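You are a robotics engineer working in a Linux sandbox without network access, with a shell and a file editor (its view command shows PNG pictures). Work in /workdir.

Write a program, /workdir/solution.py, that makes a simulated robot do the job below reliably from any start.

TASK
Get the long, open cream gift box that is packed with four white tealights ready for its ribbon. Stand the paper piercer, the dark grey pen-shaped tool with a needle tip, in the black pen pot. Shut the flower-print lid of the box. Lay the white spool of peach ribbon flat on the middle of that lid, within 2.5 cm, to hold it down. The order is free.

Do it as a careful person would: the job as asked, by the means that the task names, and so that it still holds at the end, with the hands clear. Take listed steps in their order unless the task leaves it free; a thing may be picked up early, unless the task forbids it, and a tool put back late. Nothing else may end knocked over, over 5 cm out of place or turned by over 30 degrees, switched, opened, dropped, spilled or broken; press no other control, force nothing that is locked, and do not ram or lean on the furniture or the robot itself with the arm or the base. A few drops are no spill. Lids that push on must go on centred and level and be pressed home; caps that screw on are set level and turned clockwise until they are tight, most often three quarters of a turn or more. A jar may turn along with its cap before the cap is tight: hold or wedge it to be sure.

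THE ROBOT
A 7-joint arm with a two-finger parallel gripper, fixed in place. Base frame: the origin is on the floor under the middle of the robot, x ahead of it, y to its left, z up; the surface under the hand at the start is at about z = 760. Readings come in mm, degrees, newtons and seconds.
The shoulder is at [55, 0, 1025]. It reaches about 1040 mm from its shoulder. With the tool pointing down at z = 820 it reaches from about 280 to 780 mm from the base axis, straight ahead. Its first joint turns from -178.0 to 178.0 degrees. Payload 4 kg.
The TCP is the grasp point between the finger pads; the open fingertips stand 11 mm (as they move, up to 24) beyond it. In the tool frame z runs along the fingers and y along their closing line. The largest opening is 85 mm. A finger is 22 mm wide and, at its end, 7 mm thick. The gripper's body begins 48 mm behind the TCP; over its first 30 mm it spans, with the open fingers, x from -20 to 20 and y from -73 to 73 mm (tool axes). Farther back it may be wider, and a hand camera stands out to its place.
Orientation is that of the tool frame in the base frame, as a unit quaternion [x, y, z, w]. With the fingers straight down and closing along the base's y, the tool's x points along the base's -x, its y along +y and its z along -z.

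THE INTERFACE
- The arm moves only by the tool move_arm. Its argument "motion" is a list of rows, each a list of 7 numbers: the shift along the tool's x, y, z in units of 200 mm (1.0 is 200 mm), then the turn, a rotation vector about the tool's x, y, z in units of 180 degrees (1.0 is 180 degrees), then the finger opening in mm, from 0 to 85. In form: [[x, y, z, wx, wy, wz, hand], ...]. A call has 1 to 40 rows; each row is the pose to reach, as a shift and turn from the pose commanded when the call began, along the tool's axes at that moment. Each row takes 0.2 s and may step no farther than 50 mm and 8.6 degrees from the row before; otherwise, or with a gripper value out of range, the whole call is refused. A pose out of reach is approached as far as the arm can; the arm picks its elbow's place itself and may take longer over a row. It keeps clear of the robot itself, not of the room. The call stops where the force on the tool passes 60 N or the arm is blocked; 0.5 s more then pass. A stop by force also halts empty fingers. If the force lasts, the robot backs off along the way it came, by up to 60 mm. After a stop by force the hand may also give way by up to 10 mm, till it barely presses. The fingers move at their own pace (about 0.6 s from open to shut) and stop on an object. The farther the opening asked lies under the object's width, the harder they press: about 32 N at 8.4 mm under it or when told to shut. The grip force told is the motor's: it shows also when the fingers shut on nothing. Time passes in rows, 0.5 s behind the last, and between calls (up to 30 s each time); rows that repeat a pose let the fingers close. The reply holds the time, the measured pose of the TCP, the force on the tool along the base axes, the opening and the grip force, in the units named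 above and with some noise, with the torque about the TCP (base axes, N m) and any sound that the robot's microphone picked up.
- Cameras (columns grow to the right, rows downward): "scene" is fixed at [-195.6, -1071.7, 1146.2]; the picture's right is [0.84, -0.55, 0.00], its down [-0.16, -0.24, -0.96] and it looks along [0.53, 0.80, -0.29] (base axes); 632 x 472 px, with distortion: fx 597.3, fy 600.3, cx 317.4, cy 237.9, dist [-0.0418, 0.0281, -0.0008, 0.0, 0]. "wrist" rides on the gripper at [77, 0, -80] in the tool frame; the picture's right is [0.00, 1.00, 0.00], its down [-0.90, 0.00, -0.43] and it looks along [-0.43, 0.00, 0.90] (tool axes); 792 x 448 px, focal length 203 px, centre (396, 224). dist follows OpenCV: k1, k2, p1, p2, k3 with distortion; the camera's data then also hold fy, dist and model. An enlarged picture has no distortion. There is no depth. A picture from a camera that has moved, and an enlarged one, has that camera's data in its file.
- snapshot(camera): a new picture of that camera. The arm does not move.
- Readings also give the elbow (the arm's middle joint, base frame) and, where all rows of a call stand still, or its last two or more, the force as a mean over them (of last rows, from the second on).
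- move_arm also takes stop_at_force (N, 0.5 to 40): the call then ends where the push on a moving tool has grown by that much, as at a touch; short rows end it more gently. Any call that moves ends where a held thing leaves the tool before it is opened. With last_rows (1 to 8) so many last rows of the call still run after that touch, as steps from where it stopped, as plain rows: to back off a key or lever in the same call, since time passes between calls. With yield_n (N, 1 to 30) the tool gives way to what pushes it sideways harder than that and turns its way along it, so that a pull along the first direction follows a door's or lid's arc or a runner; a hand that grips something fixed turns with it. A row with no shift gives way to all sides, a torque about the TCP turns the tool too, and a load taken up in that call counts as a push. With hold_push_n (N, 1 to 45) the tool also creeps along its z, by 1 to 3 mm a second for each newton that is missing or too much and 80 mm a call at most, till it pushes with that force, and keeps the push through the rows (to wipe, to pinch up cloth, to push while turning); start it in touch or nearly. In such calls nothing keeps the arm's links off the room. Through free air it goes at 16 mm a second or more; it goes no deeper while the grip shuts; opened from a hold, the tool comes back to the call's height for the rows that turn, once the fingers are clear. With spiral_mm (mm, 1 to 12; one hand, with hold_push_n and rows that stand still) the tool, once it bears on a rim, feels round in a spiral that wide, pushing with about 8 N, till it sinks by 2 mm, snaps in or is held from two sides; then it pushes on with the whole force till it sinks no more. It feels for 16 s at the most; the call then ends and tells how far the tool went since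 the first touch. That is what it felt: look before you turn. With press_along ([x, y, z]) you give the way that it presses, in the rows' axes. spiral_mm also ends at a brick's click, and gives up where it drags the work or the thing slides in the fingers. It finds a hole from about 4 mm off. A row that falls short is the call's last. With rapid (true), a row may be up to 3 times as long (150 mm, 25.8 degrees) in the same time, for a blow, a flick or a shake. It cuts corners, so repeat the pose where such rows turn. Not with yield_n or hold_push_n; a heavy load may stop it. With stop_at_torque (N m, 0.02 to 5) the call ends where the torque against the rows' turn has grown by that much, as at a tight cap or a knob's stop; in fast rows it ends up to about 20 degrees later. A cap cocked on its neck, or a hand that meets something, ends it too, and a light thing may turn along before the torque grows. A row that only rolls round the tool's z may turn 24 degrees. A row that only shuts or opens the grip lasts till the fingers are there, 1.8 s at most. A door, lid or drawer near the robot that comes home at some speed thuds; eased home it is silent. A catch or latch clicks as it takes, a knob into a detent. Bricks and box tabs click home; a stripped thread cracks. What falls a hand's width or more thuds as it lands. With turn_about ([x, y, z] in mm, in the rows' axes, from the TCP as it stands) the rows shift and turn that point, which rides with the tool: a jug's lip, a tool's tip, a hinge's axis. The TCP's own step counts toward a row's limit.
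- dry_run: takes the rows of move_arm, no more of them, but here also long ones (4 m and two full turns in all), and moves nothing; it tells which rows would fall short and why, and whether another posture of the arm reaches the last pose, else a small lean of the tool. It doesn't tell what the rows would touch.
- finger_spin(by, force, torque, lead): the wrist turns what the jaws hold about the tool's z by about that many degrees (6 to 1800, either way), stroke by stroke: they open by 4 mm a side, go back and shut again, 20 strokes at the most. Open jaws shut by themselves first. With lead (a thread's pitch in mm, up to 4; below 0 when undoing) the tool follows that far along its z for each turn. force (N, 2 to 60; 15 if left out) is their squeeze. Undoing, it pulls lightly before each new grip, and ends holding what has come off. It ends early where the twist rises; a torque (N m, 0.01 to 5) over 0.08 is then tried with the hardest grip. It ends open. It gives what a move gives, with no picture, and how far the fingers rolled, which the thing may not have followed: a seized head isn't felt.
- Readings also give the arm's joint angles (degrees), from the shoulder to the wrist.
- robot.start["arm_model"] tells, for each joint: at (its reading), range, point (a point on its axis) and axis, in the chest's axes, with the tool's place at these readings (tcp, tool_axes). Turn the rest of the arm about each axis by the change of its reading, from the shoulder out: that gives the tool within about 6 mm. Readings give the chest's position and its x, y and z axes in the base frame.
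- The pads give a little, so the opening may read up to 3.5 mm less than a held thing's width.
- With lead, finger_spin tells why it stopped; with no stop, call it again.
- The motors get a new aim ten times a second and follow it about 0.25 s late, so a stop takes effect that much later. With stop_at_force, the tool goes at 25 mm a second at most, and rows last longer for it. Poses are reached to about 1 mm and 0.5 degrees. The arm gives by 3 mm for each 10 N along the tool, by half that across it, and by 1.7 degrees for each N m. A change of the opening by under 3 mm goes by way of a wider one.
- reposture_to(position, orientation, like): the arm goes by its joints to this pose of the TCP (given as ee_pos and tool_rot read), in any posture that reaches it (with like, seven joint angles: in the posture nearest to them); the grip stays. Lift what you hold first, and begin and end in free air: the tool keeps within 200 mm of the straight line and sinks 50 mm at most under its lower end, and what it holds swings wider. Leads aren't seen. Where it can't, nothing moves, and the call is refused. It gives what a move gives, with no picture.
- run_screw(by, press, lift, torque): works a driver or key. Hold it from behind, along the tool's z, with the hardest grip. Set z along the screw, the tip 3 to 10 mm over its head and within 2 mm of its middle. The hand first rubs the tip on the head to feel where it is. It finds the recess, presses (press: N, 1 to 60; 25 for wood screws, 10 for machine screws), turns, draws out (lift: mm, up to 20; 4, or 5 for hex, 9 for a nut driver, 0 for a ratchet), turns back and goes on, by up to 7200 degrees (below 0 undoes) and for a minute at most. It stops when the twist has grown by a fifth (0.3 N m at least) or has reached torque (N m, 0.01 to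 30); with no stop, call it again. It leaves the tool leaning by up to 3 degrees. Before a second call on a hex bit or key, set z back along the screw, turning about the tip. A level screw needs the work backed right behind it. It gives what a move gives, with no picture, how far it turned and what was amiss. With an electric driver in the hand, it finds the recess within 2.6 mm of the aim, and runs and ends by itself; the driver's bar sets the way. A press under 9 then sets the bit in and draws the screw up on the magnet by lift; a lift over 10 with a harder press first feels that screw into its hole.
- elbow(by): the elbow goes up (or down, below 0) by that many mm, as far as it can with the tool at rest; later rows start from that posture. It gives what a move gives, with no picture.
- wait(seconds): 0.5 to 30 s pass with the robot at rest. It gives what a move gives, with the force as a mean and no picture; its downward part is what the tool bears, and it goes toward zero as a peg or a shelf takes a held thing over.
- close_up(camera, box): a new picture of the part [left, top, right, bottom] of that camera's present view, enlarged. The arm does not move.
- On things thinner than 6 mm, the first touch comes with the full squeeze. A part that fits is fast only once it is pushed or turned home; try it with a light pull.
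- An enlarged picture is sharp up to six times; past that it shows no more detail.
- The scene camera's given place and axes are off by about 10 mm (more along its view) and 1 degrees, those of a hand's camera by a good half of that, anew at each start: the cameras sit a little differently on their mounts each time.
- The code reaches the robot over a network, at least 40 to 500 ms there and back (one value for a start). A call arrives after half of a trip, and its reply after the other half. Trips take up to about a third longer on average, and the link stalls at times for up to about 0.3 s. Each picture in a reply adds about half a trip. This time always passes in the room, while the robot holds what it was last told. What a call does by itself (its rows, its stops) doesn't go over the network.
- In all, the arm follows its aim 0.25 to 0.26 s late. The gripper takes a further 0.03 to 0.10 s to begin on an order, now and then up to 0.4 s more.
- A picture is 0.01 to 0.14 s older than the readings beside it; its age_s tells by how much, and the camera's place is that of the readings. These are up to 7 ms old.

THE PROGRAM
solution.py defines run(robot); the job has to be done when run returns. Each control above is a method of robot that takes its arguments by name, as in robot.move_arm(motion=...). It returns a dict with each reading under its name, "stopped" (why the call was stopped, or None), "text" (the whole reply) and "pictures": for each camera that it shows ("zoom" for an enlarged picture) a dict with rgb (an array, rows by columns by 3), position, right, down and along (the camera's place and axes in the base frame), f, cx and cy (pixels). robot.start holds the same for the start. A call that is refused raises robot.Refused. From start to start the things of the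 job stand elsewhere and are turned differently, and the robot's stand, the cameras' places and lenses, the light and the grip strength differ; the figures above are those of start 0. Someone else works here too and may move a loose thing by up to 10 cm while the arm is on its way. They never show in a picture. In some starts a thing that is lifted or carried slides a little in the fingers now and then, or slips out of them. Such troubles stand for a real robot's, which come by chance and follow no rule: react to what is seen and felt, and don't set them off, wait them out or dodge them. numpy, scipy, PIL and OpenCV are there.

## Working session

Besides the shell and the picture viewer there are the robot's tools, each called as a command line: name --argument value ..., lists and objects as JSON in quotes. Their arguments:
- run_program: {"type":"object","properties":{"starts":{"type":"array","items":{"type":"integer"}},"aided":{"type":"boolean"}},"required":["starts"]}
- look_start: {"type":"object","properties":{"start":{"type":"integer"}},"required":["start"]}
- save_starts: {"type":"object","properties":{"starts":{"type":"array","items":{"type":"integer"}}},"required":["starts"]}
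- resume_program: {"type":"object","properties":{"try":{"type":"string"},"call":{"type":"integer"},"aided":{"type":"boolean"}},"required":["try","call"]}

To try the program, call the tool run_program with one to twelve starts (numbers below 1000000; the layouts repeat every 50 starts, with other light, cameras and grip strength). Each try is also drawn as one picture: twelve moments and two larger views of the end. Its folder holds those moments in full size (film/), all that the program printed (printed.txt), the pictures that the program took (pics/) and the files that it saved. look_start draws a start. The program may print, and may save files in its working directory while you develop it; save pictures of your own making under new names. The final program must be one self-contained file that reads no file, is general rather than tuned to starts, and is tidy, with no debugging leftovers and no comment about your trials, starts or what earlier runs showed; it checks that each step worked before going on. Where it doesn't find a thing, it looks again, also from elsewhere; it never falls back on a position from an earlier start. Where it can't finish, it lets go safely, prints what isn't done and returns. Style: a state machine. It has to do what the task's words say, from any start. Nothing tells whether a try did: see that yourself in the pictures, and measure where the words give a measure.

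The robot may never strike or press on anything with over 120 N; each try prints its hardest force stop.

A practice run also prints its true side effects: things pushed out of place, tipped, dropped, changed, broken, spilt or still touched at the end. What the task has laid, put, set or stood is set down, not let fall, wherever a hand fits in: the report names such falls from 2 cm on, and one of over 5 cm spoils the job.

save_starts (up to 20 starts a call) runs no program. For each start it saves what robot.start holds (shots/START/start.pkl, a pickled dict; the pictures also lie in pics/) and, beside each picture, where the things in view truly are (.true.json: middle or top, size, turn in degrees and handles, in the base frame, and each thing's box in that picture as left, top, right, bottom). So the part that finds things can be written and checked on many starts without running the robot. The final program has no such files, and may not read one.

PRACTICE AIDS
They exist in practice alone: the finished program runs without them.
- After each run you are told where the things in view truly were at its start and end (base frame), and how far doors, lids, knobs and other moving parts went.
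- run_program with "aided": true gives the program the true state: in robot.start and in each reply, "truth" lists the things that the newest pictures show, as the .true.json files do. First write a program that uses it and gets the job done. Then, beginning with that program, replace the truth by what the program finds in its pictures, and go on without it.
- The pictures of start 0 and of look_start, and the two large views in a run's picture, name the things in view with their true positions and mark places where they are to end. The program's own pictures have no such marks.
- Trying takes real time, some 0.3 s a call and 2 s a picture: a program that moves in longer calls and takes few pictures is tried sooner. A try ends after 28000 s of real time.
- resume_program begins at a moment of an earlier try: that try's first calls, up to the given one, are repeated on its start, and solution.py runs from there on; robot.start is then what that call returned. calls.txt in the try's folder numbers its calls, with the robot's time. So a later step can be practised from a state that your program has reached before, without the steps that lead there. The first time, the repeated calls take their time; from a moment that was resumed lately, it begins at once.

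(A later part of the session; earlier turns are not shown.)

```bash
cd /workdir && cat src/1_core.py src/2_arm.py
```

```text
"""Get the tealight gift box ready for its ribbon.

A state machine shuts the lid, stands the paper piercer in the pen pot and lays
the ribbon spool on the lid. Things are found with the hand camera, looked at
again right before they are touched, and every step is checked afterwards.
Lengths are in mm, angles in degrees, forces in N.
"""
from collections import Counter
from contextlib import suppress
from dataclasses import dataclass, replace
from functools import lru_cache
from itertools import combinations, product

import cv2
import numpy as np
from scipy import ndimage, optimize
from scipy.spatial.transform import Rotation

UP = np.array([0.0, 0.0, 1.0])
TABLE = 760.0
CLUTTER_HEIGHT = 45.0               # of the things that lie about on the table
OPEN = 85.0
WRIST_TURN = 145.0                  # either way from the plain posture, whatever the elbow does

BOX_LENGTH, BOX_WIDTH, BOX_HEIGHT = 162.0, 40.0, 20.0
TEALIGHT_RADIUS, TEALIGHT_PITCH, TEALIGHT_TOP = 18.0, 38.2, 16.0
SPOOL_RADIUS, SPOOL_HOLE, SPOOL_HEIGHT = 41.5, 10.0, 13.0
PIERCER_LENGTH, BARREL_LENGTH, PIERCER_RADIUS = 133.0, 111.0, 5.0
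POT_RADIUS, POT_HEIGHT, POT_FLOOR, PENS_HEIGHT = 40.0, 98.0, 4.0, 180.0
PAD_LENGTH, PAD_WIDTH, PAD_HEIGHT = 433.0, 279.0, 5.0

BACK_HOLD = 22.0                    # from the piercer's back end to the pinch, past its rounded tail
OVER_PENS = PENS_HEIGHT + 8         # the needle's height before it goes down
NEEDLE_GAP = 44.0                   # the most that it may be left over the pot's floor
PEN_CLEARANCE = 7.0                 # a leaning pen slips at a light touch
ROUND_PIERCER = 24.0                # the opening with which the fingers go down round it
LET_GO = 15.0                       # the opening that frees it between the pens
ON_SPOOL = 72.0                     # the opening asked to hold the spool
SPOOL_CARRY = TABLE + 47.0          # its underside clears the clutter, yet it cannot fall far


class Setback(Exception):
    """A step did not go as planned; the state machine looks again and retries."""


# --------------------------------------------------------------------------
# Geometry
# --------------------------------------------------------------------------

def norm(vector):
    return np.linalg.norm(vector, axis=-1)


def wrap(angle):
    return (angle + 180.0) % 360.0 - 180.0


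def bearing(vector):
    return float(np.degrees(np.arctan2(vector[1], vector[0])))


def level(heading):
    """The horizontal unit vector of that heading."""
    return np.array([np.cos(np.radians(heading)), np.sin(np.radians(heading)), 0.0])


def at_height(point, z):
    return np.array([point[0], point[1], z], float)


def apart(a, b):
    """Horizontal distance."""
    return norm(np.asarray(a)[..., :2] - np.asarray(b)[..., :2])


def turn(axis, angle):
    return cv2.Rodrigues(np.asarray(axis, float) * np.radians(angle))[0]


def angle_between(a, b):
    return np.degrees(np.arccos(np.clip((np.trace(a.T @ b) - 1) / 2, -1, 1)))


def attitude(heading, tilt=0.0):
    """Tool axes with the camera on the side of `heading` and the fingers leaning that way."""
    return turn(UP, heading) @ turn([0, 1, 0], -tilt) @ np.diag([1.0, -1.0, -1.0])


def facing(axes):
    """The heading of an attitude."""
    return bearing(axes[:, 1]) + 90


def ring(centre, radius):
    return centre + radius * np.array([level(heading) for heading in range(0, 360, 30)])


def grid(centre, half, cell):
    """Points of a level square grid, indexed [row along y, column along x]."""
    steps = np.arange(-half, half + cell / 2, cell)
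    x, y = np.meshgrid(steps, steps)
    return np.dstack([x, y, np.zeros_like(x)]) + centre


# --------------------------------------------------------------------------
# The hand's shape, in tool axes
# --------------------------------------------------------------------------

def finger_reach(opening):
    """How far the fingertips stand beyond the TCP; their links swing as they close."""
    return np.sqrt(57.2 ** 2 - (opening / 2 - 5.1) ** 2) - 32.7


def fingertip_pose(point, axes, opening, edge=0.0):
    """The TCP's place that brings the fingertips, `edge` along their width, to that point."""
    return point - axes @ [edge, 0.0, finger_reach(opening)]


def bar(start, end, half_thickness, half_width, spacing):
    """Points on the faces of a bar that runs between two (y, z) places."""
    start, end = np.array([0, *start], float), np.array([0, *end], float)
    along = end - start
    across = np.cross([1.0, 0, 0], along) / norm(along)
    sizes = (norm(along), 2 * half_thickness, 2 * half_width)
    a, b, c = np.meshgrid(*(np.linspace(-1, 1, int(size / spacing) + 2) for size in sizes))
    on_face = np.max(np.abs([a, b, c]), axis=0) == 1
    return (start + np.outer((a[on_face] + 1) / 2, along)
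            + np.outer(b[on_face] * half_thickness, across)
            + np.outer(c[on_face] * half_width, [1, 0, 0]))


@lru_cache(maxsize=None)
def hand_parts(opening):
    """Surface points of the pads, finger links and palm, one array for each convex part."""
    gap, tip = opening / 2, finger_reach(opening)
    crank = np.array([57.0, -64.0]) + np.array([4.0, -22.0]) * opening / OPEN
    finger = [bar((gap + 3.5, tip), (gap + 3.5, tip - 38), 3.5, 11, 5),
              bar((gap + 10.5, tip - 6), (gap + 10.5, tip - 38), 3.5, 11, 5),
              bar((gap + 2, tip - 44), (gap + 32, tip - 46), 7, 13, 6),
              bar((gap + 25, tip - 47), crank, 7, 13, 7),
              bar((gap + 7, tip - 45), (13, -77), 7, 19, 8)]
    return finger + [part * [1, -1, 1] for part in finger] + [bar((0, -48), (0, -95), 40, 20, 9)]


@lru_cache(maxsize=None)
def hand_points(opening):
    return np.vstack(hand_parts(opening))


# Spheres (x, y, z, radius) round the hand, its camera and the wrist.
HAND_SPHERES = np.array([(0, 45, -50, 32), (0, -45, -50, 32), (0, 0, -70, 40), (77, 0, -95, 28),
                         (-40, 0, -102, 28), (0, 0, -125, 58), (45, 0, -150, 48), (0, 0, -200, 50),
                         (0, 0, -255, 52), (0, 0, -310, 58)], float)


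# --------------------------------------------------------------------------
# The arm
# --------------------------------------------------------------------------

class Arm:
    """Moves the tool by absolute poses, in easy postures and clear of the pen pot."""

    def __init__(self, robot):
        self.robot = robot
        self.reading = robot.start
        model = robot.start["arm_model"]
        points = np.array(model["point"])
        self.shoulder = at_height(points[0], points[1][2]) + robot.start["chest position"]
        self.upper_arm = norm(points[3] - points[1])
        self.forearm = norm(points[5] - points[3])
        self.hand_length = norm(model["tcp"] - points[5])
        self.opening = OPEN
        self.load = np.zeros((0, 4))
        self.pot = None
        self.position, self.axes = self.measured
        self.arrivals = 0

    @property
    def measured(self):
        return (np.array(self.reading["ee_pos"], float),
                Rotation.from_quat(self.reading["tool_rot"]).as_matrix())

    @property
    def pose(self):
        return self.position, self.axes

    @property
    def width(self):
        return self.reading["width"]

    @property
    def holding(self):
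        return self.width > self.opening + 6

    def outward(self, point):
        return bearing(point - self.shoulder)

    def works_at(self, point):
        """Whether that place on the table is neither too near, too far nor behind the robot."""
        return 230 < apart(point, self.shoulder) < 960 and -135 < self.outward(point) < 90

    def posture(self, position, axes):
        """Joint angles, elbow and wrist with the elbow on top; None out of reach."""
        wrist = position - self.hand_length * axes[:, 2]
        span = wrist - self.shoulder
        cosine = ((span @ span - self.upper_arm ** 2 - self.forearm ** 2)
                  / (2 * self.upper_arm * self.forearm))
        if abs(cosine) > 1:
            return None
        bend = np.arccos(cosine)
        lean = np.arccos(span[2] / norm(span)) - np.arctan2(
            self.forearm * np.sin(bend), self.upper_arm + self.forearm * cosine)
        swing = np.arctan2(span[1], span[0])
        out = np.array([np.cos(swing), np.sin(swing), 0.0])
        side = np.array([-out[1], out[0], 0.0])
        ahead = out * np.sin(lean + bend) + UP * np.cos(lean + bend)
        under = out * np.cos(lean + bend) - UP * np.sin(lean + bend)
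        x, y, z = axes.T
        twist = np.arctan2(-z @ side, z @ under)
        hinge = side * np.cos(twist) + under * np.sin(twist)
        joints = [swing, lean, 0.0, bend, twist, np.arccos(np.clip(z @ ahead, -1, 1)),
                  np.arctan2(x @ hinge, -y @ hinge)]
        return np.degrees(joints), wrist - self.forearm * ahead, wrist

    def strain(self, position, axes):
        """How awkward a pose is for the joints; infinite near a limit or a singularity."""
        posture = self.posture(position, axes)
        if posture is None:
            return np.inf
        bend, twist, flex, roll = posture[0][3:]
        if not (16 <= bend <= 132 and 18 <= flex <= 112 and abs(twist) <= 115 and abs(roll) <= 172):
            return np.inf
        return ((twist / 90) ** 2 + (roll / 120) ** 2 + ((flex - 65) / 70) ** 2
                + ((bend - 75) / 80) ** 2)

    def pot_gap(self, position, axes, opening=None):
        """The room between the arm, with what it holds, and the pens; a pot not yet found may be anywhere."""
        side = (self.opening if opening is None else opening) / 2 + 6
        spheres = np.vstack([HAND_SPHERES, self.load, (0, side, 5, 22), (0, -side, 5, 22)])
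        centres, radii = spheres[:, :3] @ axes.T + position, spheres[:, 3]
        posture = self.posture(position, axes)
        if posture is not None:
            centres = np.vstack([centres, np.linspace(posture[2], posture[1], 5)])
            radii = np.append(radii, np.linspace(60, 110, 5))
        beside = 0 if self.pot is None else np.maximum(apart(centres, self.pot) - POT_RADIUS - 8, 0)
        above = np.maximum(centres[:, 2] - TABLE - PENS_HEIGHT, 0)
        return np.min(np.hypot(beside, above) - radii)

    def effort(self, poses, opening, least_gap=8.0):
        """The worst strain of those poses, and more the nearer one of them comes to the pot."""
        worst = max(self.strain(*pose) for pose in poses)
        if worst == np.inf:
            return worst
        gap = min(self.pot_gap(*pose, opening) for pose in poses)
        return worst + (max(55 - gap, 0) / 15) ** 2 if gap >= least_gap else np.inf

    def within_reach(self, position, axes):
        """That place, drawn toward the shoulder as far as the outstretched arm needs."""
        span = position - self.hand_length * axes[:, 2] - self.shoulder
        longest = 0.985 * (self.upper_arm + self.forearm)
        excess = norm(span[:2]) - np.sqrt(max(longest ** 2 - span[2] ** 2, 0))
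        return position - level(bearing(span)) * max(excess, 0)

    def leg(self, start, end, step, swing=7.0, curved=False):
        """Poses from start to end. The hand turns the way round that spares its last joint."""
        (p0, a0), (p1, a1) = start, end
        out0, out1 = self.outward(p0), self.outward(p1)
        spin = wrap(facing(a1) - out1) - wrap(facing(a0) - out0) + out1 - out0
        if angle_between(a0, a1) < 20:
            spin = wrap(spin)
        rest = Rotation.from_matrix(a0.T @ turn(UP, -spin) @ a1).as_rotvec(degrees=True)
        radii = apart([p0, p1], self.shoulder)
        length = max(1.3 * norm(p1 - p0), np.radians(abs(out1 - out0)) * radii.max()) if curved else norm(p1 - p0)
        count = int(np.ceil(max(length / step, (abs(spin) + norm(rest)) / swing, 1e-3)))
        poses = []
        for share in np.arange(1, count + 1) / count:
            position = p0 + (p1 - p0) * share
            axes = turn(UP, spin * share) @ a0 @ turn(rest, share)
            if curved and share < 1:
                round_base = self.shoulder + level(out0 + (out1 - out0) * share) * np.interp(share, [0, 1], radii)
                position = self.within_reach(at_height(round_base, position[2]), axes)
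            poses.append((position, axes))
        return poses

    def note(self, reading, aim):
        """Take in a reply, keep track of the commanded pose, and tell whether the aim was reached."""
        self.reading = reading
        position, axes = self.measured
        arrived = (not reading["stopped"] and norm(position - aim[0]) < 6
                   and angle_between(axes, aim[1]) < 2)
        self.arrivals = self.arrivals + 1 if arrived else 0
        trust = max(1 / (self.arrivals + 1), 0.25)
        error = Rotation.from_matrix(aim[1].T @ axes).as_rotvec(degrees=True)
        self.position = aim[0] + (position - aim[0]) * trust
        self.axes = aim[1] @ turn(error, trust)
        return arrived

    def follow(self, poses, **guards):
        """Run through the poses; tell whether the last one was reached."""
        for first in range(0, len(poses), 40):
            part = poses[first:first + 40]
            rows = [[*(self.axes.T @ (position - self.position) / 200),
                     *(Rotation.from_matrix(self.axes.T @ axes).as_rotvec() / np.pi), self.opening]
                    for position, axes in part]
            if not self.note(self.robot.move_arm(motion=np.array(rows).tolist(), **guards), part[-1]):
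                return False
        return True

    def move(self, position, axes=None, step=20.0, **guards):
        """Go in a straight line; tell whether the tool got there."""
        return self.follow(self.leg(self.pose, (position, self.axes if axes is None else axes), step), **guards)

    def touch(self, position, axes=None, force=3.0, step=2.5):
        """Go slowly toward that place; tell whether something stopped the tool on the way."""
        return not self.move(position, axes, step, stop_at_force=force)

    def fingers(self, opening):
        self.opening = opening
        self.follow([self.pose] * 3)
        return self.width

    def weight(self):
        """The downward pull on the tool at rest."""
        return -self.robot.wait(seconds=1.5)["force"][2]

    def route(self, start, end, height=0.0, step=35.0, gaps=(25, 60)):
        """Up, across and down: the lowest way from that height on that clears the pot as well as its ends do."""
        wanted = np.clip(min(self.pot_gap(*start), self.pot_gap(*end)) - 3, *gaps)
        lowest = max(height, min(start[0][2], end[0][2]))
        for z in np.arange(lowest, max(lowest, TABLE + 380) + 1, 35):
            over_start, over_end = ((self.within_reach(at_height(p, max(p[2], z)), a), a)
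                                    for p, a in (start, end))
            poses = self.leg(over_start, over_end, step, curved=True)
            if min(self.pot_gap(*pose) for pose in [over_start, *poses]) >= wanted:
                break
        if over_start[0][2] > start[0][2]:
            poses = self.leg(start, over_start, step) + poses
        if over_end[0][2] > end[0][2]:
            poses += self.leg(over_end, end, step)
        return poses

    def low_route(self, position, axes):
        """A way for a held thing, which rises only where it must."""
        return self.route(self.pose, (position, axes), max(self.position[2], position[2]), 22, (-3, 12))

    def low_route_cost(self, position, axes):
        return max(min(self.strain(*pose), 9) + (pose[0][2] - self.position[2]) / 4
                   for pose in self.low_route(position, axes))

    def travel(self, position, axes, height=TABLE + 95):
        """Take the empty hand through free air to that pose; if it sticks, by way of the plain posture."""
        if not self.follow(self.route(self.pose, (position, axes), height)):
            self.unwind()
            if not self.follow(self.route(self.pose, (position, axes), height)):
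                raise Setback("the arm did not get to its aim")

    def carry(self, poses):
        if not (self.follow(poses) and self.holding):
            raise Setback("the arm did not get to its aim" if self.holding else "what was held slipped out")

    def unwind(self):
        """Rise, and take the plain posture: elbow on top, camera facing away from the base."""
        out = self.outward(self.position)
        position, axes = at_height(self.shoulder + level(out) * 450, TABLE + 310), attitude(out, 10)
        if not self.follow(self.route(self.pose, (position, axes), TABLE + 160)):
            self.move(self.within_reach(at_height(self.position, position[2]), self.axes))
        with suppress(self.robot.Refused):
            self.note(self.robot.reposture_to(
                position=position.tolist(), orientation=Rotation.from_matrix(axes).as_quat().tolist(),
                like=self.posture(position, axes)[0].tolist()), (position, axes))
```

```bash
cd /workdir && cat src/3_eye.py src/4_find.py
```

```text
# --------------------------------------------------------------------------
# The hand camera
# --------------------------------------------------------------------------

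def camera_axes(picture):
    axes = np.column_stack([picture["right"], picture["down"], picture["along"]])
    return Rotation.from_matrix(axes).as_matrix()


class View:
    """A picture in which the table is white, with its camera's place and the hand masked out."""

    def __init__(self, eye, picture, opening, held=()):
        self.eye = eye
        self.given_place, self.given_axes = np.array(picture["position"], float), camera_axes(picture)
        self.focal, self.centre = picture["f"], np.array([picture["cx"], picture["cy"]]) - 0.5
        rgb = picture["rgb"].astype(np.float32)
        self.clear = np.ones(rgb.shape[:2], np.uint8)
        place, axes = eye.mount
        for part in [*hand_parts(round(opening)), *held]:
            seen = (part - place) @ axes
            seen = seen[seen[:, 2] > 12]
            if len(seen) > 2:
                outline = cv2.convexHull((seen[:, :2] / seen[:, 2:] * self.focal + self.centre).astype(np.int32))
                cv2.fillConvexPoly(self.clear, outline, 0)
                cv2.polylines(self.clear, [outline], True, 0, int(self.focal * eye.doubt) + 1)
        pixels = rgb[self.clear > 0] if self.clear.any() else rgb.reshape(-1, 3)
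        light = pixels.mean(axis=1)
        low, high = np.percentile(light, [60, 92])
        self.colour = rgb / np.maximum(np.median(pixels[(light >= low) & (light <= high)], axis=0), 1)
        self.grey = self.colour.mean(axis=2)

    @property
    def place(self):
        return self.given_place + self.given_axes @ self.eye.shift

    @property
    def axes(self):
        return self.given_axes @ self.eye.twist

    def project(self, points):
        seen = (points - self.place) @ self.axes
        return seen[..., :2] / np.maximum(seen[..., 2:], 1e-3) * self.focal + self.centre

    def sample(self, image, points):
        """That image's values at the points, and which of the points are in sight."""
        pixels = np.clip(self.project(points), -9, 9999).astype(np.float32)
        shape = pixels.shape[:-1]
        pixels = pixels.reshape(-1, shape[-1], 2)
        values = cv2.remap(image, pixels, None, cv2.INTER_LINEAR, borderMode=cv2.BORDER_REPLICATE)
        seen = cv2.remap(self.clear, pixels, None, cv2.INTER_NEAREST)
        return values.reshape(shape + image.shape[2:]), seen.reshape(shape) > 0

    def blurred(self, image, point, size):
        """That image without details finer than `size` at the distance of the point."""
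        depth = max((point - self.place) @ self.axes[:, 2], 50)
        return cv2.GaussianBlur(image, (0, 0), max(0.4 * size * self.focal / depth, 0.3))


class Eye:
    """Aims the hand camera, takes enlarged pictures and learns how the camera sits on its mount."""

    def __init__(self, robot, arm):
        self.robot, self.arm = robot, arm
        picture = robot.start["pictures"]["wrist"]
        self.focal = picture["f"]
        self.centre = np.array([picture["cx"], picture["cy"]])
        self.size = np.array(picture["rgb"].shape[1::-1])
        position, axes = arm.measured
        self.given_mount = (axes.T @ (picture["position"] - position), axes.T @ camera_axes(picture))
        self.shift, self.twist = np.zeros(3), np.eye(3)
        self.doubt = 0.12
        self.matches = []
        self.likely_seat, self.firmness = np.zeros(6), np.diag([0.02] * 3 + [2.0] * 3)

    @property
    def mount(self):
        """The camera's place and axes in the tool's axes."""
        place, axes = self.given_mount
        return place + axes @ self.shift, axes @ self.twist

    def enlarged(self, box, held=()):
        reply = self.robot.close_up(camera="wrist", box=[int(round(edge)) for edge in box])
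        return View(self, reply["pictures"]["zoom"], min(self.arm.width, OPEN), held)

    def picture(self, points, held=()):
        """An enlarged picture, from where the hand is, of the part that holds those points."""
        place, axes = self.mount
        seen = ((points - self.arm.position) @ self.arm.axes - place) @ axes
        pixels = seen[:, :2] / np.maximum(seen[:, 2:], 1.0) * self.focal + self.centre
        low, high = np.clip(pixels.min(axis=0), 0, self.size), np.clip(pixels.max(axis=0), 0, self.size)
        size = self.size * max(np.max((high - low) / self.size), 1 / 6)
        corner = np.clip((low + high - size) / 2, 0, self.size - size)
        return self.enlarged([*corner, *(corner + size)], held)

    def aim(self, target, place, turned=None):
        """The easiest (cost, position, axes) that has the camera at `place`, the target in plain sight."""
        mount_place, mount_axes = self.mount
        out, best = self.arm.outward(place), (np.inf, None, None)
        for offset, tilt in product(range(-120, 121, 20) if turned is None else [turned], range(-10, 51, 6)):
            axes = attitude(out + offset, tilt)
            position = place - axes @ mount_place
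            across, down, ahead = (target - place) @ axes @ mount_axes
            if ahead <= 0 or abs(across) > 0.9 * ahead or not -0.55 * ahead < down < 0.0:
                continue
            cost = self.arm.strain(position, axes) + (6 * (down / ahead + 0.28)) ** 2 + (across / ahead) ** 2
            if cost < best[0] and self.arm.pot_gap(position, axes) > 25:
                best = (cost, position, axes)
        return best

    def look(self, target, offset, half, turned=None):
        """A picture of `half` round the target from that offset, or from nearby where the arm needs it."""
        inward = -level(self.arm.outward(target))
        for rise, retreat in sorted(product((0, 40, 80, 120), (0, 30, 60, 100, 150, 200, -40, -80)),
                                    key=lambda change: change[0] + abs(change[1])):
            _, position, axes = self.aim(target, target + offset + UP * rise + inward * retreat, turned)
            if position is not None:
                self.arm.travel(position, axes)
                return self.picture(ring(target, half))
        raise Setback("no place from which to look")

    def look_around(self, target, half, height=210.0):
        """Three pictures from above, far enough apart to tell heights."""
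        out = self.arm.outward(target)
        too_far = max(apart(target, self.arm.shoulder) - 720, 0)
        middle = UP * height - level(out) * (15 + too_far)
        return [self.look(target, middle + level(out + side) * 45, half) for side in (180, 60, -60)]

    def overview(self, heading, radius=470.0):
        """A picture from high up of the whole depth of the table in that direction."""
        axes = attitude(heading, 22)
        place = at_height(self.arm.shoulder + level(heading) * radius, TABLE + 500)
        self.arm.travel(place - axes @ self.mount[0], axes, TABLE + 240)
        return self.enlarged(np.tile(self.size, 2) * [0.18, 0.0, 0.82, 0.64])

    def landmarks(self, view, centre):
        """Distinct spots round that centre: their places on the table, descriptors and sight rays."""
        points = grid(at_height(centre, TABLE + 5), 210, 0.6)
        grey, seen = view.sample(view.blurred(view.grey, centre, 0.6), points)
        keys, descriptors = cv2.SIFT_create(1500, contrastThreshold=0.02).detectAndCompute(
            np.clip(grey * 200, 0, 255).astype(np.uint8), cv2.erode(seen.astype(np.uint8), np.ones((9, 9))))
        places = points[0, 0] + 0.6 * np.array([(key.pt[0] - 0.25, key.pt[1] - 0.25, 0) for key in keys]).reshape(-1, 3)
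        return places, descriptors, (places - view.place) @ view.axes

    def calibrate(self, views, centre):
        """Learn the camera's seat from spots that show in two views; tell whether the views then agree."""
        marked = [(view, *self.landmarks(view, centre)) for view in views]
        for pair in combinations([entry for entry in marked if len(entry[1]) > 10], 2):
            (_, places_a, descriptors_a, _), (_, places_b, descriptors_b, _) = pair
            found = [(best.queryIdx, best.trainIdx)
                     for best, second in cv2.BFMatcher().knnMatch(descriptors_a, descriptors_b, k=2)
                     if best.distance < 0.7 * second.distance
                     and apart(places_a[best.queryIdx], places_b[best.trainIdx]) < 45]
            for indices in found[::len(found) // 120 + 1]:
                self.matches.append([np.column_stack([view.given_axes, view.given_place, rays[index]])
                                     for (view, _, _, rays), index in zip(pair, indices)])
        return len(self.matches) >= 60 and self.adjust_seat() > 0.25

    def correct_depth(self, excess):
        """Meeting rays tell little of how deep the camera sits; a known thing that seems too high does."""
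        self.likely_seat[2], self.firmness[2, 2] = self.shift[2] + excess, 2.0
        self.adjust_seat()

    def adjust_seat(self):
        """Shift and twist the seat until the rays toward the same spots meet; tell what share of them does."""
        matches = np.array(self.matches)
        axes, places, rays = matches[..., :3], matches[..., 3], matches[..., 4]

        def misses(seat):
            starts = places + axes @ seat[:3]
            ways = np.einsum("...ij,...j->...i", axes, rays @ turn(seat[3:], 1).T)
            across = np.cross(ways[:, 0], ways[:, 1])
            return np.sum((starts[:, 1] - starts[:, 0]) * across, axis=1) / norm(across)

        seat = self.likely_seat.copy()
        for tolerance in np.geomspace(4, 0.3, 12):
            miss = misses(seat)
            slopes = np.column_stack([(misses(seat + step) - miss) / 1e-3 for step in np.eye(6) * 1e-3])
            weighted = slopes.T / (1 + (miss / tolerance) ** 2)
            seat -= np.linalg.solve(weighted @ slopes + self.firmness,
                                    weighted @ miss + self.firmness @ (seat - self.likely_seat))
        self.shift, self.twist = seat[:3], turn(seat[3:], 1)
        self.doubt = 0.04
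        return np.mean(abs(misses(seat)) < 0.5)


# --------------------------------------------------------------------------
# Finding things by their looks
# --------------------------------------------------------------------------

@dataclass(frozen=True)
class Look:
    """How a thing looks from above: a pattern of brightness on a level plane."""
    name: str
    paint: object       # brightness at (along, across); NaN where it does not matter
    half: tuple         # half the pattern's length and width
    height: float       # of the plane over the thing's foot
    mix: tuple          # the weights of red, green and blue in the brightness
    enough: float       # the least likeness, seen from near, that tells the thing
    afar: object = None     # another look that serves better from far off

    @property
    def round(self):
        return self.half[0] == self.half[1]

    def image(self, view, point, cell):
        return view.blurred(np.clip(view.colour @ np.float32(self.mix), -0.5, 1.5), point, cell)


@dataclass
class Sighting:
    """A thing's place: the middle of its foot, the heading of its length, and how steeply it rises that way."""
    look: Look
    foot: np.ndarray
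    heading: float
    likeness: float = 0.0
    slope: float = 0.0

    def offsets(self, points):
        """Those points along, across and over the thing."""
        return (points - self.foot) @ turn(UP, self.heading)


def paint_open_box(along, across):
    nearest = (np.clip(np.floor(along / TEALIGHT_PITCH), -2, 1) + 0.5) * TEALIGHT_PITCH
    outside = np.maximum(abs(along) - BOX_LENGTH / 2, abs(across) - BOX_WIDTH / 2)
    return np.select([np.hypot(along - nearest, across) < TEALIGHT_RADIUS, outside < -1, outside < 7],
                     [0.78, 0.25, 0.72], np.nan)


def paint_shut_box(along, across):
    outside = np.maximum(abs(along) - BOX_LENGTH / 2, abs(across) - BOX_WIDTH / 2)
    return np.select([outside < 0, outside < 8], [1.0, 0.62], np.nan)


def paint_box_ends(along, across):
    return np.where(abs(along) > SPOOL_RADIUS + 12, paint_shut_box(along, across), np.nan)


def paint_spool(along, across):
    radius = np.hypot(along, across)
    return np.select([radius < SPOOL_HOLE, radius < 18, radius < 35, radius < SPOOL_RADIUS, radius < 47],
                     [0.35, 0.96, np.nan, 0.96, 0.68], np.nan)


def paint_piercer(along, across):
    """Its barrel alone, which looks much the same from both ends; the dark section's length depends on the side."""
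    radius = np.interp(abs(along), [0, 40, 51, BARREL_LENGTH / 2], [PIERCER_RADIUS] * 2 + [4, 2])
    outside = np.hypot(np.maximum(abs(along) - BARREL_LENGTH / 2, 0), np.maximum(abs(across) - radius, 0))
    barrel = np.select([abs(along) < 23, abs(along) > 40], [0.38, 0.7], np.nan)
    halo = np.interp(abs(along), [30, BARREL_LENGTH / 2], [0.56, 0.68])
    return np.select([outside == 0, outside < 9], [barrel, 0.92 - (0.92 - halo) * np.exp(-outside / 6)], np.nan)


def paint_pot_foot(along, across):
    radius = np.hypot(along, across)
    return np.select([radius < POT_RADIUS + 1, radius < 55], [0.22, 0.75], np.nan)


def paint_pot_rim(along, across):
    radius = np.hypot(along, across)
    return np.select([radius < 37, radius < POT_RADIUS + 1, radius < 46], [np.nan, 0.3, 0.8], np.nan)


def paint_pad(along, across):
    outside = np.maximum(abs(along) - PAD_LENGTH / 2, abs(across) - PAD_WIDTH / 2)
    return np.select([outside < -16, outside < 0, outside < 16], [np.nan, 0.9, -0.1], np.nan)


GREY, CREAM, RED, LAVENDER = (1 / 3, 1 / 3, 1 / 3), (1, 1, -1), (1, 0, 0), (0, -18, 18)
OPEN_BOX = Look("gift box", paint_open_box, (90, 28), TEALIGHT_TOP, GREY, 0.6)
SHUT_BOX = Look("gift box", paint_shut_box, (90, 29), BOX_HEIGHT, CREAM, 0.5)
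BOX_ENDS = Look("gift box", paint_box_ends, (90, 29), BOX_HEIGHT, CREAM, 0.5)
SPOOL = Look("ribbon spool", paint_spool, (48, 48), SPOOL_HEIGHT, RED, 0.35)
PIERCER = Look("paper piercer", paint_piercer, (66, 15), PIERCER_RADIUS, RED, 0.55)
POT_FOOT = Look("pen pot", paint_pot_foot, (56, 56), 4.0, GREY, 0.6)
POT_RIM = Look("pen pot", paint_pot_rim, (47, 47), POT_HEIGHT - 2, GREY, 0.2, POT_FOOT)
PAD = Look("paper pad", paint_pad, (233, 156), PAD_HEIGHT, LAVENDER, 0.6)


@lru_cache(maxsize=None)
def pattern(look, cell, heading=0.0):
    """The look's brightness on a square grid, and which cells matter."""
    points = grid(np.zeros(3), cell * np.ceil(np.hypot(*look.half) / cell), cell) @ turn(UP, heading)
    nudges = product(np.linspace(-0.7, 0.7, 4) * cell, repeat=2)
    shades = np.mean([look.paint(points[..., 0] + a, points[..., 1] + b) for a, b in nudges], axis=0)
    return points, np.nan_to_num(shades).astype(np.float32), np.isfinite(shades)


def concordance(shades, mean, square, product_mean):
    """1 where a picture, given by its moments, has the pattern's shape, contrast and brightness."""
    spread = shades.var() + square - mean ** 2 + 0.1 * (mean - shades.mean()) ** 2
< truncated lines 295-313 >
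...ing, total / witnesses


def dark_bar_fits(views, points, cell):
    """For each heading, how clearly a dark grey bar shows that, unlike a shadow, has pale grey ends."""
    centre = points.mean(axis=(0, 1))
    maps = [view.sample(view.blurred(view.colour, centre, cell), points) for view in views]
    witnesses = sum(seen for _, seen in maps)
    colour = sum(image * seen[..., None] for image, seen in maps) / np.float32(witnesses.clip(1)[..., None])
    grey, brightest = colour.mean(axis=2), colour.max(axis=2)
    in_sight = ndimage.binary_erosion(witnesses, iterations=round(20 / cell))
    for heading in np.arange(0.0, 180.0, 5.0):
        offsets = (grid(np.zeros(3), cell * np.ceil(54 / cell), cell) @ turn(UP, heading))[..., :2]

        def patch(image, middle, half):
            inside = np.all(abs(offsets - middle) < half, axis=2)
            return cv2.filter2D(image, -1, np.float32(inside / inside.sum()), borderType=cv2.BORDER_CONSTANT)

        core = np.array([patch(brightest, (along, 0), (8, 3.5)) for along in (-14, 0, 14)])
        ends = np.array([patch(grey, (along, 0), (5, 3)) for along in (-47, 47)])
        flanks = sum(patch(grey, (0, across), (21, 3)) for across in (-10, 10)) / 2
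        contrast = np.minimum(ends.min(axis=0), flanks).clip(None, 0.7) - core.max(axis=0)
        too_black, too_white = (0.3 - core.min(axis=0)).clip(0), (ends.max(axis=0) - 0.75).clip(0)
        yield heading, (3 * contrast - 6 * too_black - 1.5 * too_white) * in_sight


def search(look, views, centre, half, cell, count=1, spacing=None):
    """Rough sightings within `half` of the centre, the likeliest first, spaced along and across by so much."""
    points = grid(centre + UP * look.height, half + look.half[0], cell)
    best, headings = np.zeros((2, *points.shape[:2]))
    fits = dark_bar_fits(views, points, cell) if look is PIERCER else pattern_fits(look, views, points, cell)
    for heading, fit in fits:
        headings[fit > best] = heading
        best = np.maximum(best, fit)
    sightings = []
    for _ in range(count):
        peak = np.unravel_index(best.argmax(), best.shape)
        sightings.append(Sighting(look, points[peak] - UP * look.height, headings[peak], best[peak]))
        best[norm(sightings[-1].offsets(points)[..., :2] / (spacing or look.half[0])) < 1] = 0
    return sightings


def fit_pattern(rough, views, cell, part=True):
    """The place near a rough sighting at which that part of its pattern fits all views best.

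    The likeness is the worst view's. One view cannot tell the height, which then stays as it is.
    A level thing stays level.
    """
    look = rough.look
    points, shades, matters = pattern(look, cell)
    points, shades = points[matters & part] + UP * look.height, shades[matters & part]
    images = [look.image(view, rough.foot, cell) for view in views]
    leaning = bool(rough.slope)
    free = np.diag([1, 1, 1, 1 + 4 * leaning, 2])[[True, True, len(views) > 1, leaning or not look.round, leaning]]

    def changed(change):
        *shift, spin, rise = change @ free
        return Sighting(look, rough.foot + shift, rough.heading + spin, slope=rough.slope + rise)

    def likenesses(trial):
        placed = points @ turn([0, 1, 0], trial.slope) @ turn(UP, -trial.heading) + trial.foot
        for view, image in zip(views, images):
            values, seen = view.sample(image, placed)
            values, wanted = values[seen], shades[seen]
            yield (concordance(wanted, values.mean(), np.mean(values ** 2), np.mean(values * wanted))
                   if seen.mean() > 0.6 else 0.0)

    change = np.zeros(len(free))
    for reach in (3.0, 1.0):
        simplex = change + reach * np.vstack([np.zeros(len(free)), np.eye(len(free))])
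        change = optimize.minimize(lambda c: -sum(likenesses(changed(c))), change, method="Nelder-Mead",
                                   options=dict(initial_simplex=simplex, xatol=0.05, fatol=1e-3, maxfev=200)).x
    return replace(changed(change), likeness=min(likenesses(changed(change))))


def refine(rough, views, cell=1.0):
    """The best fit near a rough sighting.

    The piercer may have one flank in a neighbour's shadow, and the spool may lean on something.
    """
    fits = [fit_pattern(rough, views, cell)]
    if rough.look is PIERCER:
        across = pattern(PIERCER, cell)[0][..., 1]
        halves = [fit_pattern(rough, views, cell, side * across < PIERCER_RADIUS - 1) for side in (-1, 1)]
        fits += [replace(fit, likeness=fit.likeness - 0.15) for fit in halves]
    if rough.look is SPOOL and len(views) > 1 and 0.3 < fits[0].likeness < 0.85:
        leaning = [fit_pattern(replace(fits[0], heading=way, slope=20.0), views, cell) for way in range(0, 360, 90)]
        fits += [replace(fit, likeness=fit.likeness - 0.06) for fit in leaning if fit.slope > 10]
    return max(fits, key=lambda fit: fit.likeness)


def close_sightings(looks, views, centre, half):
    """Fits that are good enough and lie on or just over the table, the best first."""
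    fits = []
    for look in looks:
        count, spacing = (10, (30, 7)) if look is PIERCER else (3, None)
        fits += [refine(rough, views) for rough in search(look, views, centre, half, 2.0, count, spacing)]
    return sorted((fit for fit in fits
                   if fit.likeness >= fit.look.enough and -12 < fit.foot[2] - TABLE < CLUTTER_HEIGHT),
                  key=lambda fit: fit.look.enough - fit.likeness)


def needle_evidence(views, barrel, heading):
    """How clearly a thin line runs on from the barrel's end in that direction; its shadow makes it seem low."""
    along, across = np.meshgrid(BARREL_LENGTH / 2 + np.arange(3, 17, 0.25), np.arange(-7, 7.1, 0.25))
    points = (barrel.foot + UP * (PIERCER_RADIUS + 4) + along[..., None] * level(heading)
              + across[..., None] * level(heading + 90))
    evidence = []
    for view in views:
        grey, seen = view.sample(view.grey, points)
        ridge = np.median(abs(grey[5:-5] - (grey[:-10] + grey[10:]) / 2), axis=1)
        on_axis = abs(across[5:-5, 0]) < 2.5
        evidence.append((ridge[on_axis].max() - ridge[~on_axis].max()) * seen.all())
    return np.mean(evidence)


def cap_evidence(views, barrel):
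    """How sharply the barrel's pale ends are set off, both from its dark section and on either side."""
    along, across = np.meshgrid(np.arange(17.0, 51.0), np.arange(-2, 8.1, 0.5))
    edges = []
    for view, end, side in product(views, (0, 180), (90, -90)):
        points = (barrel.foot + UP * PIERCER_RADIUS + along[..., None] * level(barrel.heading + end)
                  + across[..., None] * level(barrel.heading + side))
        shade = np.log(view.sample(view.grey, points)[0].clip(0.05))
        axis, flank = shade[:9].mean(axis=0), shade[7:, -11:-1]
        edges += [np.max(axis[7:] - axis[:-7]) / 3, abs(flank[3:] - flank[:-3]).max(axis=0).mean()]
    return np.reshape(edges, (len(views), -1)).mean(axis=0).min()


def lid_evidence(views, box, heading):
    """How much of the lid's cream card stands over the box's long edge in that direction."""
    along, rise = np.meshgrid(np.arange(-70, 71, 2.0), np.arange(8, 36, 2.0))
    points = (box.foot + level(heading) * BOX_WIDTH / 2 + along[..., None] * level(heading + 90)
              + UP * BOX_HEIGHT + rise[..., None] * (UP + 0.25 * level(heading)))
    evidence = []
    for view in views:
        colour, seen = view.sample(view.colour, points)
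        evidence.append(np.mean((colour[..., 0] - colour[..., 2]) / colour.mean(axis=2).clip(0.2) * seen))
    return np.mean(evidence)


def colours_at(views, points):
    """Hue, saturation and value of what the views show at those points."""
    colours = np.vstack([view.sample(view.colour, points)[0] for view in views])
    return cv2.cvtColor(colours[None], cv2.COLOR_RGB2HSV)[0].T


def ribbon_share(views, spool):
    """How much of the spool's top is covered by loose ribbon, which spoils its look."""
    points = grid(spool.foot + UP * SPOOL_HEIGHT, SPOOL_RADIUS, 1.5)
    hue, saturation, value = colours_at(views, points[apart(points, spool.foot) < SPOOL_RADIUS])
    return np.mean((abs(hue - 25) < 10) & (saturation > 0.2) & (value > 0.5))


def flower_share(views, box):
    """How much of the lid is printed in bright colours."""
    points = grid(box.foot + UP * BOX_HEIGHT, BOX_LENGTH / 2, 1.0)
    on_lid = np.all(abs(box.offsets(points)[..., :2]) < [BOX_LENGTH / 2 - 3, BOX_WIDTH / 2 - 3], axis=2)
    _, saturation, value = colours_at(views, points[on_lid])
    return np.mean((saturation > 0.25) & (value > 0.75))


def slip_mark(view, axis, across):
    """Along the held piercer's axis from the fingers outward, the index at which its dark section ends."""
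    grey, _ = view.sample(view.grey, axis[:, None] + np.multiply.outer(np.arange(-2, 2.1, 0.5), across))
    profile = ndimage.median_filter(np.median(grey, axis=1), 5)
    return int(np.argmax(profile > 1.3 * np.median(profile[:20]) + 0.04))


class TableMap:
    """Which parts of the table are bare: plain, pale and hardly tinted in at least one of the views."""

    def __init__(self, views, centre, half, cell, tint):
        self.cell = cell
        self.points = grid(at_height(centre, TABLE + 3), half, cell)
        self.bare = np.zeros(self.points.shape[:2], bool)
        for view in views:
            colour, seen = view.sample(view.blurred(view.colour, centre, 6.0), self.points)
            grey = colour.mean(axis=2)
            slope = np.hypot(*np.gradient(grey, cell)) / grey.clip(0.1)
            plain = (slope < 0.014) & (grey > 0.6) & (np.ptp(colour, axis=2) < tint * grey)
            self.bare |= ndimage.binary_erosion(seen & plain)
        self.distances = None

    def mark(self, bare=False, taken=False):
        """Correct the map by what is known, and measure its distances."""
        speck = cv2.getStructuringElement(cv2.MORPH_ELLIPSE, (2 * int(7 / self.cell) + 1,) * 2)
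        free = ndimage.binary_opening((self.bare | bare) & np.logical_not(taken), speck)
        self.distances = (ndimage.distance_transform_edt(free) - ndimage.distance_transform_edt(~free)) * self.cell

    def room(self, points):
        """How far the points are from the nearest thing or edge; below zero within a thing or its shadow."""
        cells = np.rint((points - self.points[0, 0])[..., :2] / self.cell).astype(int).clip(0, len(self.bare) - 1)
        return self.distances[cells[..., 1], cells[..., 0]]

    def crowding(self, points, margin=0.0):
        """How deep those points reach into things; the lower a point, the more it counts."""
        lowness = np.clip((TABLE + CLUTTER_HEIGHT - points[:, 2]) / (CLUTTER_HEIGHT - 15), 0, 1)
        return np.max(np.maximum(margin - self.room(points), 0) * lowness)


def beyond_pad(pad, points):
    """How far the points lie outside the pad's edge; below zero on the pad."""
    beyond = abs(pad.offsets(points)[..., :2]) - [PAD_LENGTH / 2, PAD_WIDTH / 2]
    return norm(beyond.clip(0)) + beyond.max(axis=-1).clip(None, 0)


def beside_piercer(piercer, points):
    """How far the points lie from the piercer's axis."""
    along, across = np.moveaxis(abs(piercer.offsets(points)[..., :2]), -1, 0)
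    return np.hypot((along - PIERCER_LENGTH / 2).clip(0), across)


class Scout:
    """Surveys the table and finds things on it, wherever they have got to."""

    def __init__(self, arm, eye):
        self.arm, self.eye = arm, eye
        self.surveys = 0
        self.overviews = []
        self.area = None
        self.pad = None
        self.places = {}
        self.misleads = []

    def survey(self):
        """Picture the table from high up; later surveys sweep wider and from other places."""
        wider = 17.5 * min(self.surveys, 2)
        self.surveys += 1
        headings = np.arange(-95 - wider, 11 + wider, 35)
        self.arm.unwind()
        if self.arm.outward(self.arm.position) > headings.mean():
            headings = headings[::-1]
        self.overviews = [self.eye.overview(heading) for heading in headings]
        rim = self.arm.shoulder + 950 * np.array([level(heading) for heading in headings])
        low, high = rim.min(axis=0), rim.max(axis=0)
        self.area = at_height((low + high) / 2, TABLE + 3), np.max(high - low) / 2 + 100

    def likeliest(self, looks, views, centre, half, count=3):
        """Places within reach at which the views suggest the thing; those that have misled come later."""
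        for look in looks:
            found = [rough for rough in search(look.afar or look, views, centre, half, 2.5, 20)
                     if rough.likeness > 0.5 * look.enough and self.arm.works_at(rough.foot)]
            found.sort(key=lambda s: -s.likeness * 0.7 ** sum(apart(s.foot, place) < 40 for place in self.misleads))
            yield from (rough.foot for rough in found[:count])

    def leads(self, looks):
        """Places at which to look: where the thing was, round about there, then all over the table."""
        place = self.places.get(looks[0].name)
        if place is None:
            yield from self.likeliest(looks, self.overviews, *self.area)
        else:
            yield place
            inward = -level(self.arm.outward(place))
            wide = self.eye.look(place, UP * 420 + inward * 80, 320)
            yield from self.likeliest(looks, [wide], at_height(place, TABLE + 3), 240, 2)
        self.survey()
        yield from self.likeliest(looks, self.overviews, *self.area)

    def locate(self, *looks, half=115.0, confirm=lambda sighting, views: True):
        """A close sighting of a thing that has one of those looks, and the views that show it."""
        for place in self.leads(looks):
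            self.misleads.append(place)
            with suppress(Setback):
                views = self.eye.look_around(place + UP * looks[0].height, half)
                for found in close_sightings(looks, views, place, 40):
                    if confirm(found, views):
                        self.places[found.look.name], self.misleads = found.foot, []
                        return found, views
        raise Setback(f"the {looks[0].name} was not found")

    def find_pad(self, near):
        """A bright picture washes out the pad's tint, so several may be needed."""
        fits = []
        for aside in (0, -8, 8, -16, 16):
            view = self.eye.overview(self.arm.outward(near) + aside)
            fits.append(refine(search(PAD, [view], at_height(near, TABLE), 250, 5.0)[0], [view], 2.0))
            if fits[-1].likeness > PAD.enough:
                break
        self.pad = max(fits, key=lambda fit: fit.likeness)

    def settled(self, sighting, slack):
        """That sighting, set on the table or the pad unless it is more than `slack` above them."""
        ground = TABLE + PAD_HEIGHT * (beyond_pad(self.pad, sighting.foot) < 0)
        if sighting.foot[2] > ground + slack:
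            return sighting
        return replace(sighting, foot=at_height(sighting.foot, ground))
```

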